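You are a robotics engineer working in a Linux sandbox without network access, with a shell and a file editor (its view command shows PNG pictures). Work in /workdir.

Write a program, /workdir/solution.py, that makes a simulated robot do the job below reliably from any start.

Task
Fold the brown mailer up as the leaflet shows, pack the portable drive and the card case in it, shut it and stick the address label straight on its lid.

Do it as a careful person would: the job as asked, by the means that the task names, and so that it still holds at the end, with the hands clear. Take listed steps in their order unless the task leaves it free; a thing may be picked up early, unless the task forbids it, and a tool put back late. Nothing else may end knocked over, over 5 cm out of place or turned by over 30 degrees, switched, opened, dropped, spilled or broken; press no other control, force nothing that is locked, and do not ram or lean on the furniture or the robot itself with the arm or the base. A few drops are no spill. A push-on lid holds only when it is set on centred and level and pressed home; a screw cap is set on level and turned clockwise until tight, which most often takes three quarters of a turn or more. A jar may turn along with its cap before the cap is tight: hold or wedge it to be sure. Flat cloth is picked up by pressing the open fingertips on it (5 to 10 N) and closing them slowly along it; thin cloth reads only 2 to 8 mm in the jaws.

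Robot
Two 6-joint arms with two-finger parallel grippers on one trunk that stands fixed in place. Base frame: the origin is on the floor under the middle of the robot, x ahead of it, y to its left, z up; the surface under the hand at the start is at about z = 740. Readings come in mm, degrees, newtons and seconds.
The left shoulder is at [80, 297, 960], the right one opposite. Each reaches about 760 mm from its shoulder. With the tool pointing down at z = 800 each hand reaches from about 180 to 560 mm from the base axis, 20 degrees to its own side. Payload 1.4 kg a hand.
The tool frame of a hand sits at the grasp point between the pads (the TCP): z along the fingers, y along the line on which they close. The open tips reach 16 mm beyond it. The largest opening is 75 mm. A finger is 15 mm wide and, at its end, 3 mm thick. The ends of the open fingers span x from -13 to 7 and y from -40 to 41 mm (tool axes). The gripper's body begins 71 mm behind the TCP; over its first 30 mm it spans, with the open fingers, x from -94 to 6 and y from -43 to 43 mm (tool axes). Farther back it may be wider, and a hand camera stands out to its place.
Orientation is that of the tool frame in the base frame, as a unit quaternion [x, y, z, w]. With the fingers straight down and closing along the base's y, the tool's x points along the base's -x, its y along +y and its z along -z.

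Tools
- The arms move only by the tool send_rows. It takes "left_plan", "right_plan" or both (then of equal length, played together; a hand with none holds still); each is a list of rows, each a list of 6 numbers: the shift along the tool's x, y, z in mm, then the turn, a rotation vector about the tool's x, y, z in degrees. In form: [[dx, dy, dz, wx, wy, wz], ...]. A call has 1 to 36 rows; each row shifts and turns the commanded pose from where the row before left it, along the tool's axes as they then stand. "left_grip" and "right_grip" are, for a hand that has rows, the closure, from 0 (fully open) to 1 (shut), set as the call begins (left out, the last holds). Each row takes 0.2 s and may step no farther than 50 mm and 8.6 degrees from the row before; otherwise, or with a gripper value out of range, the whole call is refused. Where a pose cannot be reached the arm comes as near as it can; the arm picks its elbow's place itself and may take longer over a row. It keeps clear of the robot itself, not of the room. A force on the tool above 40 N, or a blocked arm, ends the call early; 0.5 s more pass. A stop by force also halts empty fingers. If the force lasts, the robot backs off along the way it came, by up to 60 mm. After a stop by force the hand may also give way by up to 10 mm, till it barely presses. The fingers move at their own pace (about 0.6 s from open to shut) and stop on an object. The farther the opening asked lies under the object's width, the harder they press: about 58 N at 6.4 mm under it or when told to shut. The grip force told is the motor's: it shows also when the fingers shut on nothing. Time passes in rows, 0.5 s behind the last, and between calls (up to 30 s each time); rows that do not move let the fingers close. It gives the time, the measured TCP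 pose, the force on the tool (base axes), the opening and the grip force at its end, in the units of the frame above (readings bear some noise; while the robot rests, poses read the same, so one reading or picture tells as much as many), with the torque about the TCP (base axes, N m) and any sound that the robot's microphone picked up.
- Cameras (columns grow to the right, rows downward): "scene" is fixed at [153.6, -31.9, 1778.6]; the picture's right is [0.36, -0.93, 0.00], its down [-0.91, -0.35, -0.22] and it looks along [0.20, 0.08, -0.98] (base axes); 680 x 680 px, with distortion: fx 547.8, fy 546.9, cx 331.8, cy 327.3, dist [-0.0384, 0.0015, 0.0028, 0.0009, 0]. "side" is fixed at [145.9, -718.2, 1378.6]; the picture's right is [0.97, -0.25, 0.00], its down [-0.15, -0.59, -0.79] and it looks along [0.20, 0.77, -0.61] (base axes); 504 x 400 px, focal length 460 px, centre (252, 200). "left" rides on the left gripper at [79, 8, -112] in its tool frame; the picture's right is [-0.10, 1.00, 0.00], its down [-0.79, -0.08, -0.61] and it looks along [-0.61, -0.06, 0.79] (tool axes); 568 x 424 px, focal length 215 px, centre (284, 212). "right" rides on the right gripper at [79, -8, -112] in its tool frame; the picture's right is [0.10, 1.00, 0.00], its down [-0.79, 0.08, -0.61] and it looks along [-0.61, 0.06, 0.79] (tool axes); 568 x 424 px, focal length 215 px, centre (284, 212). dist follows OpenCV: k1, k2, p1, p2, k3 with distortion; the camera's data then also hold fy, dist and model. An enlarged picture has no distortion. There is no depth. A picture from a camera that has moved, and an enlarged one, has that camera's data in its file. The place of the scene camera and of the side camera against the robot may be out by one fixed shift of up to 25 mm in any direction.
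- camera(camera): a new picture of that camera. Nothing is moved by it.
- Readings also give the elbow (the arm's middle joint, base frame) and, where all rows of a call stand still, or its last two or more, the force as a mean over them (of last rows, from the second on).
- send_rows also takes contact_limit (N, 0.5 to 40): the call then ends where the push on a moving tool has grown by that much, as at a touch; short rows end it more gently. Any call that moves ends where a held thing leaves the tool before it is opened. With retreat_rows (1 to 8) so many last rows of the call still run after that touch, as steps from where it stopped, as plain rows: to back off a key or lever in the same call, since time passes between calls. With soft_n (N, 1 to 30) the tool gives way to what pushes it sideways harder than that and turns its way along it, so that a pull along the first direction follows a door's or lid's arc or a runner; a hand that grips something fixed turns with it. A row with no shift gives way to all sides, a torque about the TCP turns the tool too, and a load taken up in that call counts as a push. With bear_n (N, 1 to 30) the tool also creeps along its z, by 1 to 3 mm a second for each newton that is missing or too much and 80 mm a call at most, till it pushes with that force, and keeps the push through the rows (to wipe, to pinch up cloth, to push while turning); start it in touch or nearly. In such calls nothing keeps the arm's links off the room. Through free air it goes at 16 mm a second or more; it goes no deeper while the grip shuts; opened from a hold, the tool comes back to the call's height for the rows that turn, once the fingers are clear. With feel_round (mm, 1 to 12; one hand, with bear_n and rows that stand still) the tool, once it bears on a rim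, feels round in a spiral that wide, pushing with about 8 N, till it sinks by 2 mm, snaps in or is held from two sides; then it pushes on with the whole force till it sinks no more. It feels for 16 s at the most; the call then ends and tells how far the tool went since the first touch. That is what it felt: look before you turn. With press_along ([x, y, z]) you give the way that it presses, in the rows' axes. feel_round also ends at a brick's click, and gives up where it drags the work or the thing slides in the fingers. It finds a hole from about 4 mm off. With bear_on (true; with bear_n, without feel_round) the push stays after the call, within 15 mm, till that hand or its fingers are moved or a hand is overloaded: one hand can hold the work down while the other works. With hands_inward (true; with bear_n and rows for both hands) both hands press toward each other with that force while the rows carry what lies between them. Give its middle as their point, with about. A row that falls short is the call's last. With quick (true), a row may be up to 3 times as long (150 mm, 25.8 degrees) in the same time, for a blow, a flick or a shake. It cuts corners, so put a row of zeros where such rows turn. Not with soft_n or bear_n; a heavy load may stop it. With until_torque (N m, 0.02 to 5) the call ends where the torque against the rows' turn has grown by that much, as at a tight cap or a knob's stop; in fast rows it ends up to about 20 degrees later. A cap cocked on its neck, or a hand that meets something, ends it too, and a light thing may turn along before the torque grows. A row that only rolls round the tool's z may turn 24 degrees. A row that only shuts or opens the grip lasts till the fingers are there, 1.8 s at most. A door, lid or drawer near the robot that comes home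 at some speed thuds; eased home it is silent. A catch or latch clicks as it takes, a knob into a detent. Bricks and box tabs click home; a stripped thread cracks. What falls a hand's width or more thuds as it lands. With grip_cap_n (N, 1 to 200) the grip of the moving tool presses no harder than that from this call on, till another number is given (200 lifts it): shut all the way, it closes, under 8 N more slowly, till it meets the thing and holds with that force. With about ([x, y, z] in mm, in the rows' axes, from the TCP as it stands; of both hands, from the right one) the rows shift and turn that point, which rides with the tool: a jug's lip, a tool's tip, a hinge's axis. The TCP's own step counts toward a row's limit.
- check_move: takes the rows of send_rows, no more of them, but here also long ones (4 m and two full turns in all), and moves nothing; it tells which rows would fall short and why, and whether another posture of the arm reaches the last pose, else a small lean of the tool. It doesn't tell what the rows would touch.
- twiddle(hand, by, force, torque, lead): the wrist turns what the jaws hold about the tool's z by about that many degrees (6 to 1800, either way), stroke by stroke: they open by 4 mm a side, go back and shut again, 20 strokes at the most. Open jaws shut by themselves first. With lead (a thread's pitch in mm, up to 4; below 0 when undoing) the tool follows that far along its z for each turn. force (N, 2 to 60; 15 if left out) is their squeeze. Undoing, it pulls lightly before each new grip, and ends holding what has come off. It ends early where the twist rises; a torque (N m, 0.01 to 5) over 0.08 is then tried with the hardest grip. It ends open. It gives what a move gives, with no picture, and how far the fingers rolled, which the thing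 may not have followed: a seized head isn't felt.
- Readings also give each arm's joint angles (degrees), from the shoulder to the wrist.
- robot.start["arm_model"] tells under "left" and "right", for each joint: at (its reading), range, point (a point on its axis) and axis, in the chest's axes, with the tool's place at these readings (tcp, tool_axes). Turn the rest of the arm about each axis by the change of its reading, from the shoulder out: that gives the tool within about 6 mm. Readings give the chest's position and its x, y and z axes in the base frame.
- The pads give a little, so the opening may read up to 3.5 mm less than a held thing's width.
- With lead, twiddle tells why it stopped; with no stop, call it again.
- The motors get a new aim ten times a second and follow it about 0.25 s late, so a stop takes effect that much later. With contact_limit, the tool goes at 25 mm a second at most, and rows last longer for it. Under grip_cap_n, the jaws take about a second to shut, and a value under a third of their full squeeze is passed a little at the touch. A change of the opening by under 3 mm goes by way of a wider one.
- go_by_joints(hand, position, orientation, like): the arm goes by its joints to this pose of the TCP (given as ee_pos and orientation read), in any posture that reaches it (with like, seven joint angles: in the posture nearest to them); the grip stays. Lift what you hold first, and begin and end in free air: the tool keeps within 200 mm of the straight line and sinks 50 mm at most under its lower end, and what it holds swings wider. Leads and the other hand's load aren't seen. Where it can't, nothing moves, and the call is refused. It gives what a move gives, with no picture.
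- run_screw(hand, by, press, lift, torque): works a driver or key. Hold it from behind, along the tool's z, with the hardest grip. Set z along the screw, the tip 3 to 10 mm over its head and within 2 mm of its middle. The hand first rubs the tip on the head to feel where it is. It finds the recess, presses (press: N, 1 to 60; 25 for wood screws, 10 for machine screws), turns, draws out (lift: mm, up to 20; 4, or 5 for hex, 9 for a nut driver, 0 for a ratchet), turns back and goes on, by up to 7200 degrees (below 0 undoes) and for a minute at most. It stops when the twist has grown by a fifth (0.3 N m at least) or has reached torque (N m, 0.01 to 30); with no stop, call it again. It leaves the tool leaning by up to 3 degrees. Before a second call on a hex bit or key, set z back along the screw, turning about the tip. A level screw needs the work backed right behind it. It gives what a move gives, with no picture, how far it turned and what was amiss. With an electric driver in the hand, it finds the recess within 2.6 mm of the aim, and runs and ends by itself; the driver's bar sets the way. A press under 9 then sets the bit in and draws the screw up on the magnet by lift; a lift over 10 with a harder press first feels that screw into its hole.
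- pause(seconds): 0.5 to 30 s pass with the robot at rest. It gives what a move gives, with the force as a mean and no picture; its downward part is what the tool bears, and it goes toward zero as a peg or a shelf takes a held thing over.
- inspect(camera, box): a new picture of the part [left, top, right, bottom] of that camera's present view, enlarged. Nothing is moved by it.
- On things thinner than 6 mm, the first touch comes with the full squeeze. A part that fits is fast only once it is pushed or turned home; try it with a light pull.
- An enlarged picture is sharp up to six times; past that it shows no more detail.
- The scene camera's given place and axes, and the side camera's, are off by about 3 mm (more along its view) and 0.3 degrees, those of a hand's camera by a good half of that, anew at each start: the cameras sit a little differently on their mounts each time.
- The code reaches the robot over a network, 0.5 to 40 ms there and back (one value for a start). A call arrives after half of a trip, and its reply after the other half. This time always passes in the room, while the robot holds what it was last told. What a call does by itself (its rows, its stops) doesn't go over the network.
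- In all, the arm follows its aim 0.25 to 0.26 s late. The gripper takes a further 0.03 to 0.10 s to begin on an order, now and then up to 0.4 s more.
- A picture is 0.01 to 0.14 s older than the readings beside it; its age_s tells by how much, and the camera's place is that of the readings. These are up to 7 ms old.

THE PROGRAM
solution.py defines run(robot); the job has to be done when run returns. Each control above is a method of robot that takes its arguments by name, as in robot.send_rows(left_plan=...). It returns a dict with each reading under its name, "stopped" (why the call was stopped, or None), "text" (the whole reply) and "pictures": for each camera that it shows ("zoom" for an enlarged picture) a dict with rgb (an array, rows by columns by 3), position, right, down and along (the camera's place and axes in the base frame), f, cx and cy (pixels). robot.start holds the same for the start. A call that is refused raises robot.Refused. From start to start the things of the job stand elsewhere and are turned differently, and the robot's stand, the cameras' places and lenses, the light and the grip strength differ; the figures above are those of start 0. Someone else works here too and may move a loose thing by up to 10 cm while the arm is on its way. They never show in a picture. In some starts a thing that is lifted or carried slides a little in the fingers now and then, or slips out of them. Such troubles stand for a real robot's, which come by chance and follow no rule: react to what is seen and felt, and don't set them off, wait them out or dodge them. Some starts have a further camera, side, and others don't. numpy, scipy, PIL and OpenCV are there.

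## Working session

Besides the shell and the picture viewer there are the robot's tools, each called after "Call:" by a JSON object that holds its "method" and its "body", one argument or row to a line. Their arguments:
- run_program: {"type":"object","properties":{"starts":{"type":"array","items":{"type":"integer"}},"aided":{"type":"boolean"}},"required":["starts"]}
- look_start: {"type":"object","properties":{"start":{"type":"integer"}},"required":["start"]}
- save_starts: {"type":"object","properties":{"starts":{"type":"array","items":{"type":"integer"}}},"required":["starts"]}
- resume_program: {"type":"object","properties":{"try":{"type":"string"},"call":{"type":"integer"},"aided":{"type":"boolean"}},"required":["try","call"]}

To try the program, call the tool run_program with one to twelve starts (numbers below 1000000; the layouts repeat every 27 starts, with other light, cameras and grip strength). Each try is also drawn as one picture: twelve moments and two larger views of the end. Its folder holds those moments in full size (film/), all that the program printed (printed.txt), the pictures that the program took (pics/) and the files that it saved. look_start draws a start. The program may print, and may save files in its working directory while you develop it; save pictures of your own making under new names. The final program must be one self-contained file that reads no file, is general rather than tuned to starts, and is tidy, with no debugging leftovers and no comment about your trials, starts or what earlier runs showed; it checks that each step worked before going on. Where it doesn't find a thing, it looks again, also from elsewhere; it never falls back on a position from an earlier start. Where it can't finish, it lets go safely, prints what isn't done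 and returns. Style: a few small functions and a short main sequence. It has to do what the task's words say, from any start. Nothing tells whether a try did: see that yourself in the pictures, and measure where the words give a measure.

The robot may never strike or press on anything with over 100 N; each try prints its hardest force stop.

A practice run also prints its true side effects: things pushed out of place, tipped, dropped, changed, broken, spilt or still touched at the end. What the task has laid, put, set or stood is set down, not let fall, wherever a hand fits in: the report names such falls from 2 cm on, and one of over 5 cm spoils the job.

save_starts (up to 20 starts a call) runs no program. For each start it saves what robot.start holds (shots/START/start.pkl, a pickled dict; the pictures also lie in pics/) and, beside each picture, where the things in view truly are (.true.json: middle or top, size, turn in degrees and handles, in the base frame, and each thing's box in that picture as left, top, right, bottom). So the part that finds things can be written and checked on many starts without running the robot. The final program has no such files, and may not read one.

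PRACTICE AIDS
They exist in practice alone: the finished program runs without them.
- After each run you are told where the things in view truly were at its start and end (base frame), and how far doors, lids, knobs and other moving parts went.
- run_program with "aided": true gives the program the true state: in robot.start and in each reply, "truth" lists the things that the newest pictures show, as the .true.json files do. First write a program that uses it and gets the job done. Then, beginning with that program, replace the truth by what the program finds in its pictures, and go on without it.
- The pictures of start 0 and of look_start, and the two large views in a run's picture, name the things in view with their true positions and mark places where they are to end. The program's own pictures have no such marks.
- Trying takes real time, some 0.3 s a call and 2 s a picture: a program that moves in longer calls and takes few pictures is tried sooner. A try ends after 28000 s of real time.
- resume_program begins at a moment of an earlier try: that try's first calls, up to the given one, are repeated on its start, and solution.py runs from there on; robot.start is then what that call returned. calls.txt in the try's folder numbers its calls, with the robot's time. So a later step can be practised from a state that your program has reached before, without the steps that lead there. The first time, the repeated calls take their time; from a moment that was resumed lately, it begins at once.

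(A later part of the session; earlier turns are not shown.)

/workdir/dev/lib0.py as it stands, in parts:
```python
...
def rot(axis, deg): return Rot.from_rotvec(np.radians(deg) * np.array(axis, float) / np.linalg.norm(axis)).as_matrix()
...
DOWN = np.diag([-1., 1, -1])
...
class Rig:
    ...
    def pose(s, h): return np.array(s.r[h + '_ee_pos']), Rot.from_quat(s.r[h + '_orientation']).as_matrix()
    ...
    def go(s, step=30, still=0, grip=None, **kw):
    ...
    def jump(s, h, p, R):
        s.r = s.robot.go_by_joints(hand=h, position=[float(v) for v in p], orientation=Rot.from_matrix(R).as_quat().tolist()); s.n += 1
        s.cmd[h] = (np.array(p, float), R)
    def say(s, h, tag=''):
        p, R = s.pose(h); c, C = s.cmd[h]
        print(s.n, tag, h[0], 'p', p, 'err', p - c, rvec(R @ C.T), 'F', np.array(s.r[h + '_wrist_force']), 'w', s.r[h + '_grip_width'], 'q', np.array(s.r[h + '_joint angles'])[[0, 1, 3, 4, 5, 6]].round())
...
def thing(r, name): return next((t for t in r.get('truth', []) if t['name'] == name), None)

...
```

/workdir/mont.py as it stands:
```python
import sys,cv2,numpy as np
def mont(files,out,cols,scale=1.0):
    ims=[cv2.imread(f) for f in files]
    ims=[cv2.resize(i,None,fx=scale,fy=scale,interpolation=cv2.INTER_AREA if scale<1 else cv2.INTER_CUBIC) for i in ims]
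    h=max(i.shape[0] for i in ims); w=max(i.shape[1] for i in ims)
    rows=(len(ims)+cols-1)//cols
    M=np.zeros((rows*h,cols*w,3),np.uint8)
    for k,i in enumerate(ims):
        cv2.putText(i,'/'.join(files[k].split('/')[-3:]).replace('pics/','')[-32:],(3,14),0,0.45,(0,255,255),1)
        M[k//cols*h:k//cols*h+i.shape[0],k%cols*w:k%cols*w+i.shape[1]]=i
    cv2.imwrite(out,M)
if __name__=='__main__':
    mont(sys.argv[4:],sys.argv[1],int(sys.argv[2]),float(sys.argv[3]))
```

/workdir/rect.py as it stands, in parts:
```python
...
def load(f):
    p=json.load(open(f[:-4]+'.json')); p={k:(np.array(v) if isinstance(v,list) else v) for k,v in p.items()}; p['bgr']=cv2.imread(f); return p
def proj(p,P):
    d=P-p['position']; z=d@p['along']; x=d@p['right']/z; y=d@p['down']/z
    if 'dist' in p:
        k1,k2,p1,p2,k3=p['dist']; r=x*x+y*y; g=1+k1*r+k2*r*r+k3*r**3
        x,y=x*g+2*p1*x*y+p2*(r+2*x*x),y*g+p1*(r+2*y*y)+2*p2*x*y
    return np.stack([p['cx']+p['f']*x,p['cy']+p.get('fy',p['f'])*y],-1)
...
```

Call:
{"method": "run_program", "body": {
  "starts": [14],
  "aided": true
}}

```text
start 14: the program ran to its end; ended at 68 s after 35 calls; force stops 0; side effects: rp box is still touched; picture: runs/013_start14/film.png
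truly, at the start (base frame, mm): brown mailer middle [462.0, -17.0, 741.0], turned -87.0 degrees; portable drive middle [465.0, 260.0, 749.0], turned 18.0 degrees; brown mailer inside top [466.0, -17.0, 743.0], turned -87.0 degrees; card case middle [666.0, 205.0, 748.0], turned -58.0 degrees; address label middle [607.0, -422.0, 815.0], turned -118.0 degrees; brown mailer right front ear middle [377.0, -144.0, 741.0], turned to -0.0 degrees (shut 90.0, open 0.0); brown mailer left front ear middle [364.0, 100.0, 741.0], turned to -0.0 degrees (shut 90.0, open 0.0); brown mailer left inner wall middle [451.0, 182.0, 741.0], turned to 0.0 degrees (shut 90.0, open 0.0); brown mailer left wall top middle [453.0, 148.0, 741.0], turned to 0.0 degrees (shut 90.0, open 0.0); brown mailer right outer wall middle [469.0, -147.0, 741.0], turned to 0.0 degrees (shut 90.0, open 0.0); brown mailer right wall top middle [471.0, -182.0, 741.0], turned to 0.0 degrees (shut 90.0, open 0.0); brown mailer left outer wall middle [455.0, 113.0, 741.0], turned to 0.0 degrees (shut 90.0, open 0.0); brown mailer right inner wall middle [473.0, -216.0, 741.0], turned to 0.0 degrees (shut 90.0, open 0.0); brown mailer front wall middle [369.0, -22.0, 741.0], turned to 0.0 degrees (shut 90.0, open 0.0); brown mailer left back ear middle [547.0, 110.0, 741.0], turned to 0.0 degrees (shut 90.0, open 0.0); brown mailer right back ear middle [560.0, -134.0, 741.0], turned to 0.0 degrees (shut 90.0, open 0.0)
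truly, at the end (base frame, mm): brown mailer middle [464.0, -19.0, 741.0], turned -85.0 degrees; portable drive middle [465.0, 260.0, 749.0], turned 18.0 degrees; brown mailer inside top [468.0, -19.0, 743.0], turned -85.0 degrees; card case middle [666.0, 205.0, 748.0], turned -58.0 degrees; address label middle [607.0, -422.0, 815.0], turned -118.0 degrees; brown mailer left outer wall middle [454.0, 110.0, 741.0], turned to 0.0 degrees (shut 90.0, open 0.0); brown mailer front wall middle [372.0, -27.0, 742.0], turned to 1.2 degrees (shut 90.0, open 0.0); brown mailer left back ear middle [546.0, 110.0, 742.0], turned to 0.0 degrees (shut 90.0, open 0.0); brown mailer right front ear middle [383.0, -149.0, 742.0], turned to -0.0 degrees (shut 90.0, open 0.0); brown mailer left wall top middle [451.0, 145.0, 742.0], turned to -0.0 degrees (shut 90.0, open 0.0); brown mailer back wall middle [557.0, -12.0, 741.0], turned to 0.0 degrees (shut 90.0, open 0.0); brown mailer left inner wall middle [448.0, 179.0, 742.0], turned to -0.0 degrees (shut 90.0, open 0.0); brown mailer left front ear middle [363.0, 95.0, 742.0], turned to 0.0 degrees (shut 90.0, open 0.0); brown mailer right outer wall middle [475.0, -149.0, 742.0], turned to 0.0 degrees (shut 90.0, open 0.0); brown mailer right wall top middle [477.0, -184.0, 742.0], turned to -0.0 degrees (shut 90.0, open 0.0); brown mailer left lid wing middle [640.0, 106.0, 741.0], turned to 0.0 degrees (shut 90.0, open 0.0)
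truly, parts that move: brown mailer right front ear turns from 90 (shut) to 0 (open) degrees: -0 at the start, -0 to -0 on the way, -0 at the end; brown mailer left front ear turns from 90 (shut) to 0 (open) degrees: -0 at the start, -0 to -0 on the way, 0 at the end; brown mailer left inner wall turns from 90 (shut) to 0 (open) degrees: 0 at the start, 0 to 0 on the way, -0 at the end; brown mailer left wall top turns from 90 (shut) to 0 (open) degrees: 0 at the start, 0 to 0 on the way, -0 at the end; brown mailer right outer wall turns from 90 (shut) to 0 (open) degrees: 0 at the start, 0 to 0 on the way, 0 at the end; brown mailer right wall top turns from 90 (shut) to 0 (open) degrees: 0 at the start, 0 to 0 on the way, -0 at the end; brown mailer left outer wall turns from 90 (shut) to 0 (open) degrees: 0 at the start, 0 to 0 on the way, 0 at the end; brown mailer right inner wall turns from 90 (shut) to 0 (open) degrees: 0 at the start, 0 to 0 on the way, 0 at the end
5  r p [364.6 -71.9 762.3] err [-1.1  0.2  4.2] [ 0.1 -0.1 -0.3] F [-0.9 -0.5 10.9] w 75.1 q [ 44.  40. 104.  30.  95. -49.]
1.1692534462588355
6  r p [378.1 -74.1 760.5] err [-13.5  -3.3  -0.7] [-0.4  3.2 -0.3] F [-3.8  0.4  2.9] w 75.2 q [ 42.  43.  98.  35.  93. -51.]
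8 15 r p [386.1 -71.2 777.3] err [-1.8 -0.2 -0.8] [-0.   0.5  0. ] F [ 0.9  1.3 -0.6] w 75.2 q [ 43.  38. 103.  29.  98. -50.]
bw=0 fw=1 lbe=0 lfe=0 liw=-0 llw=0 low=0 lwt=-0 rfe=0 row=0 rwt=-0
10 30 r p [388.  -71.6 792.3] err [-2.6 -0.8 -0.7] [-0.   0.2 -0.2] F [ 2.   1.5 -0.5] w 75.2 q [ 44.  34. 107.  25. 102. -50.]
bw=0 fw=1 lbe=0 lfe=0 liw=-0 llw=0 low=0 lwt=-0 rfe=0 row=0 rwt=-0
12 45 r p [394.7 -71.3 805.4] err [-1.4 -0.8 -0.5] [-0.2  0.3 -0.3] F [ 0.7  0.3 -1.2] w 75.2 q [ 45.  32. 110.  21. 105. -50.]
bw=0 fw=1 lbe=0 lfe=0 liw=-0 llw=0 low=0 lwt=-0 rfe=0 row=0 rwt=-0
    15 free 1.3 ([464.0, -18.0, 741.0], -85.0, 0)
18 60 r p [365.9 -73.5 798.2] err [-1.1 -1.5 -0.5] [-0.2 -0.1 -0.2] F [-0.3  0.5 -0.4] w 0.0 q [ 49.  29. 118.  15. 108. -47.]
    19 held 1.3 ([464.0, -19.0, 741.0], -85.0, 0)
    21 free 1.3 ([464.0, -19.0, 741.0], -85.0, 0)
22 90 r p [395.5 -71.4 809.2] err [-0.2 -0.9  0.4] [ 0.1 -0.2 -0.1] F [-2.2 -1.4 -0.4] w 0.0 q [ 42.  35. 100.  35.  98. -51.]
    23 held 1.3 ([464.0, -19.0, 741.0], -85.0, 0)
    25 free 1.3 ([464.0, -19.0, 741.0], -85.0, 0)
26 120 r p [424.9 -69.1 805.1] err [-0.8 -0.1  0.9] [-0.1 -0.2 -0.4] F [-3.3 -2.   0.6] w 0.0 q [ 37.  49.  76.  56.  90. -55.]
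    27 held 1.3 ([464.0, -19.0, 741.0], -85.0, 0)
    29 free 1.3 ([464.0, -19.0, 741.0], -85.0, 0)
30 150 r p [445.7 -69.  787.2] err [-0.5 -1.1  0.6] [-0.2 -0.2 -0.2] F [-4.  -2.7  0.7] w 0.0 q [ 36.  54.  69.  56.  90. -57.]
    31 held 1.3 ([464.0, -19.0, 741.0], -85.0, 0)
    33 free 1.2 ([464.0, -19.0, 741.0], -85.0, 0)
    34 later 1.2 ([464.0, -19.0, 741.0], -85.0, 0)
```

```bash
cd /workdir/runs/013_start14/pics; f=($(ls *zoom.png)); python3 ../../../mont.py /workdir/m.png 2 1 ${f[0]} ${f[1]}
```

```text
(no output)
```

View /workdir/m.png

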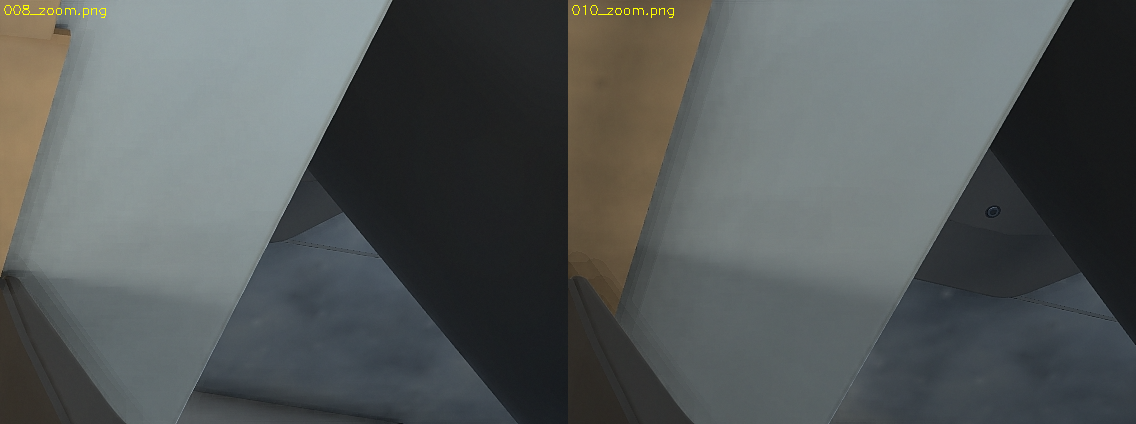

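```bash
cd /workdir; cat > dev/e4.py <<'E'
def run(robot):
    g=Rig(robot)
    m=thing(robot.start,'brown mailer'); c=np.array(m['centre']); c[2]=740; M=rot(Z,m['yaw']+90)
    W=lambda u,v,z: c+M@np.array([u,v,z],float)
    def look(tag,cam='right'):
        r=robot.camera(camera=cam); g.n+=1; m=thing(r,'brown mailer'); print('   ',g.n,tag,[(t['name'][13:],t['now']) for t in r['truth'] if abs(t.get('now',0))>0.2],m and (m['centre'],m['yaw'],m['tilt']))
    off=np.array([0,0,16.])
    T=lambda u,v,z,R: (W(u,v,z)-R@off,R)
    Rl=M@rot(X,-15)@DOWN
    g.jump('left',*T(0,20,120,Rl))
    g.go(left=[T(0,20,20,Rl)],grip=1)
    g.go(left=[T(0,20,-11,Rl)],step=5)
    off=np.array([0,-37.5,16.])
    def Rr(t): return M@rot(X,t)@DOWN
    for u,e,L,H in ((0,-231,100,50),(-90,-154,59,30)):
      for k in range(2):
        g.go(right=[T(u,e-7,60,Rr(8)),T(u,e-7,10,Rr(8))],grip=0)
        g.go(right=[T(u,e-7,-3,Rr(8))],step=4)
        p,Rm=g.pose('right'); z0=(p+Rm@off)[2]-740
        g.go(right=[T(u,e+24,z0-1.5,Rr(8))],step=6); g.say('right')
        way=[T(u,e+24+L-np.sqrt(L*L-h*h),z0+h,Rr(8+h*0.2)) for h in np.linspace(0,H,4)[1:]]
        g.go(right=way,step=50); g.say('right'); look('held')
        g.go(right=[T(u,e-15,H,Rr(8))]); look('free')
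E
cat dev/lib0.py dev/e4.py > solution.py
```

```text
(no output)
```

Call:
{"method": "run_program", "body": {
  "starts": [10],
  "aided": true
}}

```text
start 10: the program ran to its end; ended at 32 s after 31 calls; force stops 0; side effects: rp box is still touched; picture: runs/014_start10/film.png
truly, at the start (base frame, mm): brown mailer middle [397.0, -44.0, 741.0], turned -90.0 degrees; portable drive middle [362.0, 283.0, 749.0], turned -15.0 degrees; brown mailer inside top [401.0, -44.0, 743.0], turned -90.0 degrees; card case middle [584.0, 210.0, 748.0], turned 147.0 degrees; address label middle [527.0, -394.0, 815.0], turned -88.0 degrees; brown mailer right front ear middle [304.0, -166.0, 741.0], turned to -0.0 degrees (shut 90.0, open 0.0); brown mailer front wall middle [304.0, -44.0, 741.0], turned to 0.0 degrees (shut 90.0, open 0.0); brown mailer right outer wall middle [396.0, -174.0, 741.0], turned to 0.0 degrees (shut 90.0, open 0.0); brown mailer right wall top middle [396.0, -209.0, 741.0], turned to 0.0 degrees (shut 90.0, open 0.0); brown mailer right inner wall middle [395.0, -243.0, 741.0], turned to 0.0 degrees (shut 90.0, open 0.0); brown mailer right back ear middle [488.0, -167.0, 741.0], turned to 0.0 degrees (shut 90.0, open 0.0); brown mailer back wall middle [490.0, -45.0, 741.0], turned to -0.0 degrees (shut 90.0, open 0.0); brown mailer left front ear middle [306.0, 79.0, 741.0], turned to -0.0 degrees (shut 90.0, open 0.0); brown mailer left outer wall middle [397.0, 86.0, 741.0], turned to 0.0 degrees (shut 90.0, open 0.0); brown mailer left wall top middle [397.0, 121.0, 741.0], turned to 0.0 degrees (shut 90.0, open 0.0); brown mailer right lid wing middle [581.0, -156.0, 741.0], turned to 0.0 degrees (shut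 90.0, open 0.0)
truly, at the end (base frame, mm): brown mailer middle [396.0, -44.0, 741.0], turned -90.0 degrees; portable drive middle [362.0, 283.0, 749.0], turned -15.0 degrees; brown mailer inside top [400.0, -45.0, 743.0], turned -90.0 degrees; card case middle [584.0, 210.0, 748.0], turned 147.0 degrees; address label middle [527.0, -394.0, 815.0], turned -88.0 degrees; brown mailer right front ear middle [304.0, -165.0, 749.0], turned to 15.7 degrees (shut 90.0, open 0.0); brown mailer back wall middle [490.0, -45.0, 741.0], turned to 0.0 degrees (shut 90.0, open 0.0); brown mailer left outer wall middle [397.0, 86.0, 741.0], turned to 0.0 degrees (shut 90.0, open 0.0); brown mailer right outer wall middle [395.0, -174.0, 742.0], turned to 0.4 degrees (shut 90.0, open 0.0); brown mailer front wall middle [304.0, -44.0, 741.0], turned to 0.0 degrees (shut 90.0, open 0.0); brown mailer right wall top middle [395.0, -209.0, 742.0], turned to 2.7 degrees (shut 90.0, open 0.0); brown mailer right inner wall middle [395.0, -244.0, 744.0], turned to -0.5 degrees (shut 90.0, open 0.0); brown mailer left back ear middle [489.0, 77.0, 742.0], turned to 0.0 degrees (shut 90.0, open 0.0); brown mailer left front ear middle [305.0, 79.0, 742.0], turned to 0.0 degrees (shut 90.0, open 0.0); brown mailer left wall top middle [397.0, 120.0, 742.0], turned to -0.0 degrees (shut 90.0, open 0.0); brown mailer left inner wall middle [398.0, 155.0, 742.0], turned to -0.0 degrees (shut 90.0, open 0.0)
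truly, parts that move: brown mailer right front ear turns from 90 (shut) to 0 (open) degrees: -0 at the start, -0 to 40.4 on the way, 15.7 at the end; brown mailer front wall turns from 90 (shut) to 0 (open) degrees: 0 at the start, 0 to 0 on the way, 0 at the end; brown mailer right outer wall turns from 90 (shut) to 0 (open) degrees: 0 at the start, 0 to 6.6 on the way, 0.4 at the end; brown mailer right wall top turns from 90 (shut) to 0 (open) degrees: 0 at the start, -0.2 to 18.3 on the way, 2.7 at the end; brown mailer right inner wall turns from 90 (shut) to 0 (open) degrees: 0 at the start, -0.5 to 14.9 on the way, -0.5 at the end; brown mailer right back ear turns from 90 (shut) to 0 (open) degrees: 0 at the start, 0 to 0 on the way, 0 at the end; brown mailer back wall turns from 90 (shut) to 0 (open) degrees: -0 at the start, -0 to -0 on the way, 0 at the end; brown mailer left front ear turns from 90 (shut) to 0 (open) degrees: -0 at the start, -0 to -0 on the way, 0 at the end
6  r p [ 394.7 -233.8  757.7] err [ -2.3 -17.7  -1.6] [-4.4  0.1  1.2] F [-1.3 -7.9  1.1] w 75.1 q [  8.  40. 104.  36.  86.   7.]
7  r p [ 396.1 -207.2  815.7] err [-0.9 -0.3 -0.8] [-0.5 -0.2  0.3] F [ 0.4 -0.3 -0.7] w 75.1 q [  6.  33. 102.  43.  73.   6.]
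    8 held [('right outer wall', 0.7)] ([397.0, -44.0, 741.0], -90.0, 0)
    10 free [('right outer wall', 0.7)] ([397.0, -44.0, 741.0], -90.0, 0)
13  r p [ 395.2 -234.1  757.9] err [ -1.8 -18.   -1.1] [-4.3 -0.1  1. ] F [-0.8 -6.5  1.2] w 75.1 q [  8.  40. 104.  35.  86.   7.]
14  r p [ 395.8 -222.9  812. ] err [ -1.2 -16.   -4.3] [-4.8 -0.3  0.6] F [ 0.  -4.7 -0.2] w 75.1 q [  6.  33. 102.  43.  77.   5.]
    15 held [('right inner wall', 14.9), ('right wall top', 18.3), ('right outer wall', 6.6)] ([396.0, -44.0, 741.0], -90.0, 0)
    17 free [('right inner wall', -0.5), ('right wall top', 2.7), ('right outer wall', 0.4)] ([396.0, -44.0, 741.0], -90.0, 0)
20  r p [ 303.6 -159.5  757.9] err [ -3.4 -20.4  -1.4] [-5.1  0.   1.2] F [ 0.9 -5.1  3.7] w 74.8 q [ 25.  30. 123.  26.  87.  24.]
21  r p [ 304.  -153.5  790.2] err [ -3.  -20.2  -4.1] [-5.6 -0.2  0.9] F [ 0.5 -6.2  0.7] w 74.8 q [ 23.  24. 124.  29.  82.  22.]
    22 held [('right front ear', 29.2), ('right outer wall', 0.4), ('right wall top', 2.7), ('right inner wall', -0.5)] ([396.0, -44.0, 741.0], -90.0, 0)
    24 free [('right front ear', 8.4), ('right outer wall', 0.4), ('right wall top', 2.7), ('right inner wall', -0.5)] ([396.0, -44.0, 741.0], -90.0, 0)
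27  r p [ 304.1 -158.7  758.5] err [ -2.9 -19.6  -1. ] [-4.7  0.2  1. ] F [ 0.1 -5.6  4. ] w 74.8 q [ 25.  30. 123.  26.  87.  24.]
28  r p [ 305.  -148.   791.7] err [ -2.  -14.7  -2.8] [-3.8  0.1  0.5] F [ 0.1 -3.   0.4] w 74.8 q [ 23.  24. 123.  29.  80.  23.]
    29 held [('right front ear', 40.4), ('right outer wall', 0.4), ('right wall top', 2.7), ('right inner wall', -0.5)] ([396.0, -44.0, 741.0], -90.0, 0)
    31 free [('right front ear', 15.7), ('right outer wall', 0.4), ('right wall top', 2.7), ('right inner wall', -0.5)] ([396.0, -44.0, 741.0], -90.0, 0)
```

```bash
cd /workdir; cat > dev/e5.py <<'E'
def run(robot):
    import os
    print(os.getcwd(), os.path.exists('/workdir/runs/014_start10'), os.listdir('.'), list(robot.start['pictures']))
    g=Rig(robot)
    c=np.array([396.,-44,740]); M=np.eye(3)
    W=lambda u,v,z: c+M@np.array([u,v,z],float)
    def look(tag,cam='right'):
        r=robot.camera(camera=cam); g.n+=1; m=thing(r,'brown mailer'); print('   ',g.n,tag,[(t['name'][13:],t['now']) for t in r['truth'] if abs(t.get('now',0))>3],m and (m['centre'],m['yaw'],m['tilt']))
    off=np.array([0,0,16.])
    T=lambda u,v,z,R: (W(u,v,z)-R@off,R)
    def Rr(t): return M@rot(X,t)@DOWN
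    def arc(a,r,o=4): return (-92,-95-r*np.cos(np.radians(a))-o*np.sin(np.radians(a)),1+r*np.sin(np.radians(a))-o*np.cos(np.radians(a)))
    g.go(right=[T(-92,-170,40,Rr(45))],grip=1)
    g.go(right=[T(-92,-165,5,Rr(45)),T(-92,-145,5,Rr(45))],step=10)
    tl=lambda a: np.interp(a,[0,60,120,170],[45,45,30,20])
    a0=15
    for a in (60,90,110,130,150,170):
        g.go(right=[T(*arc(b,48),Rr(tl(b))) for b in range(a0+5,a+1,5)],step=10); look('held')
        a0=int(a*0.35//5*5)
        g.go(right=[T(*arc(b,48),Rr(tl(b))) for b in range(a-5,a0-1,-5)],step=10); look('free')
    robot.pause(seconds=20); look('later')
E
cat dev/lib0.py dev/e5.py > solution.py
```

```text
(no output)
```

Call:
{"method": "resume_program", "body": {
  "try": "014_start10",
  "call": 31,
  "aided": true
}}

```text
start 10: the program ran to its end; ended at 102 s after 28 calls; force stops 0; side effects: rp box is still touched; picture: runs/015_start10/film.png
truly, at the start (base frame, mm): brown mailer middle [397.0, -44.0, 741.0], turned -90.0 degrees; portable drive middle [362.0, 283.0, 749.0], turned -15.0 degrees; brown mailer inside top [401.0, -44.0, 743.0], turned -90.0 degrees; card case middle [584.0, 210.0, 748.0], turned 147.0 degrees; address label middle [527.0, -394.0, 815.0], turned -88.0 degrees; brown mailer right front ear middle [304.0, -166.0, 741.0], turned to -0.0 degrees (shut 90.0, open 0.0); brown mailer front wall middle [304.0, -44.0, 741.0], turned to 0.0 degrees (shut 90.0, open 0.0); brown mailer right outer wall middle [396.0, -174.0, 741.0], turned to 0.0 degrees (shut 90.0, open 0.0); brown mailer right wall top middle [396.0, -209.0, 741.0], turned to 0.0 degrees (shut 90.0, open 0.0); brown mailer right inner wall middle [395.0, -243.0, 741.0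], turned to 0.0 degrees (shut 90.0, open 0.0); brown mailer right back ear middle [488.0, -167.0, 741.0], turned to 0.0 degrees (shut 90.0, open 0.0); brown mailer back wall middle [490.0, -45.0, 741.0], turned to -0.0 degrees (shut 90.0, open 0.0); brown mailer left front ear middle [306.0, 79.0, 741.0], turned to -0.0 degrees (shut 90.0, open 0.0); brown mailer left outer wall middle [397.0, 86.0, 741.0], turned to 0.0 degrees (shut 90.0, open 0.0); brown mailer left wall top middle [397.0, 121.0, 741.0], turned to 0.0 degrees (shut 90.0, open 0.0); brown mailer right lid wing middle [581.0, -156.0, 741.0], turned to 0.0 degrees (shut 90.0, open 0.0)
truly, at the end (base frame, mm): brown mailer middle [396.0, -45.0, 741.0], turned -90.0 degrees; portable drive middle [362.0, 283.0, 749.0], turned -15.0 degrees; brown mailer inside top [400.0, -45.0, 743.0], turned -90.0 degrees; card case middle [584.0, 210.0, 748.0], turned 147.0 degrees; address label middle [527.0, -394.0, 815.0], turned -88.0 degrees; brown mailer right front ear middle [304.0, -141.0, 769.0], turned to 87.0 degrees (shut 90.0, open 0.0); brown mailer back wall middle [489.0, -46.0, 741.0], turned to 0.0 degrees (shut 90.0, open 0.0); brown mailer left outer wall middle [397.0, 85.0, 742.0], turned to 0.0 degrees (shut 90.0, open 0.0); brown mailer front wall middle [303.0, -45.0, 741.0], turned to 0.0 degrees (shut 90.0, open 0.0); brown mailer right outer wall middle [395.0, -175.0, 742.0], turned to 0.4 degrees (shut 90.0, open 0.0); brown mailer right wall top middle [395.0, -210.0, 742.0], turned to 2.8 degrees (shut 90.0, open 0.0); brown mailer right inner wall middle [395.0, -245.0, 744.0], turned to -0.5 degrees (shut 90.0, open 0.0); brown mailer left back ear middle [489.0, 76.0, 742.0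], turned to 0.0 degrees (shut 90.0, open 0.0); brown mailer left front ear middle [305.0, 78.0, 742.0], turned to 0.0 degrees (shut 90.0, open 0.0); brown mailer left wall top middle [397.0, 119.0, 742.0], turned to -0.0 degrees (shut 90.0, open 0.0); brown mailer left inner wall middle [397.0, 154.0, 742.0], turned to -0.0 degrees (shut 90.0, open 0.0)
truly, parts that move: brown mailer right front ear turns from 90 (shut) to 0 (open) degrees: -0 at the start, -0 to 168.7 on the way, 87 at the end; brown mailer front wall turns from 90 (shut) to 0 (open) degrees: 0 at the start, 0 to 0 on the way, 0 at the end; brown mailer right outer wall turns from 90 (shut) to 0 (open) degrees: 0 at the start, 0 to 6.6 on the way, 0.4 at the end; brown mailer right wall top turns from 90 (shut) to 0 (open) degrees: 0 at the start, -0.2 to 18.3 on the way, 2.8 at the end; brown mailer right inner wall turns from 90 (shut) to 0 (open) degrees: 0 at the start, -0.5 to 14.9 on the way, -0.5 at the end; brown mailer right back ear turns from 90 (shut) to 0 (open) degrees: 0 at the start, 0 to 0 on the way, 0 at the end; brown mailer back wall turns from 90 (shut) to 0 (open) degrees: -0 at the start, -0 to -0 on the way, 0 at the end; brown mailer left front ear turns from 90 (shut) to 0 (open) degrees: -0 at the start, -0 to -0 on the way, 0 at the end
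/workdir/runs/015_start10 True ['.link', 'solution.py', 'printed.txt', 'pics'] ['right']
    4 held [('right front ear', 54.9)] ([396.0, -45.0, 741.0], -90.0, 0)
    6 free [('right front ear', 25.0)] ([396.0, -45.0, 741.0], -90.0, 0)
    8 held [('right front ear', 85.4)] ([396.0, -45.0, 741.0], -90.0, 0)
    10 free [('right front ear', 41.2)] ([396.0, -45.0, 741.0], -90.0, 0)
    12 held [('right front ear', 107.4)] ([396.0, -45.0, 741.0], -90.0, 0)
    14 free [('right front ear', 53.0)] ([396.0, -45.0, 741.0], -90.0, 0)
    16 held [('right front ear', 128.9)] ([396.0, -45.0, 741.0], -90.0, 0)
    18 free [('right front ear', 64.9)] ([396.0, -45.0, 741.0], -90.0, 0)
    20 held [('right front ear', 148.2)] ([396.0, -45.0, 741.0], -90.0, 0)
    22 free [('right front ear', 75.6)] ([396.0, -45.0, 741.0], -90.0, 0)
    24 held [('right front ear', 168.7)] ([396.0, -45.0, 741.0], -90.0, 0)
    26 free [('right front ear', 87.0)] ([396.0, -45.0, 741.0], -90.0, 0)
    27 later [('right front ear', 87.0)] ([396.0, -45.0, 741.0], -90.0, 0)
```

```bash
cd /workdir
cat > t.py <<'E'
import numpy as np,cv2
from rect import *
o=[]
for f,(u0,u1,v0,v1) in (('004',(-125,25,70,240)),('006',(120,320,-20,150))):
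    p=load(f'runs/004_start2/pics/{f}_zoom.png'); s=5
    a=np.radians(-24); U=np.array([np.cos(a),np.sin(a),0]); V=np.array([-np.sin(a),np.cos(a),0])
    uu,vv=np.meshgrid(np.arange(u1,u0-0.1,-1/s),np.arange(v1,v0,-1/s),indexing='ij')
    P=np.array([403,4,743])+(uu[...,None]*1.018+9)*U+(vv[...,None]*1.018-6.2)*V
    q=proj(p,P).astype(np.float32); im=cv2.convertScaleAbs(cv2.remap(p['bgr'],q[...,0],q[...,1],cv2.INTER_CUBIC),alpha=1.6)
    for u in range(u1//10*10,u0,-10):
        cv2.putText(im,str(u),(0,int((u1-u)*s)+4),0,0.35,(0,0,255))
        for v in range(v0,v1,10): cv2.circle(im,(int((v1-v)*s),int((u1-u)*s)),1,(255,0,0),-1)
    for v in range(v0,v1,10): cv2.putText(im,str(v),(int((v1-v)*s)-10,12),0,0.35,(0,0,255))
    o.append(np.pad(im,((0,1010-im.shape[0]),(0,0),(0,0))))
cv2.imwrite('m.png',np.hstack(o))
E
python3 t.py
```

```text
(no output)
```

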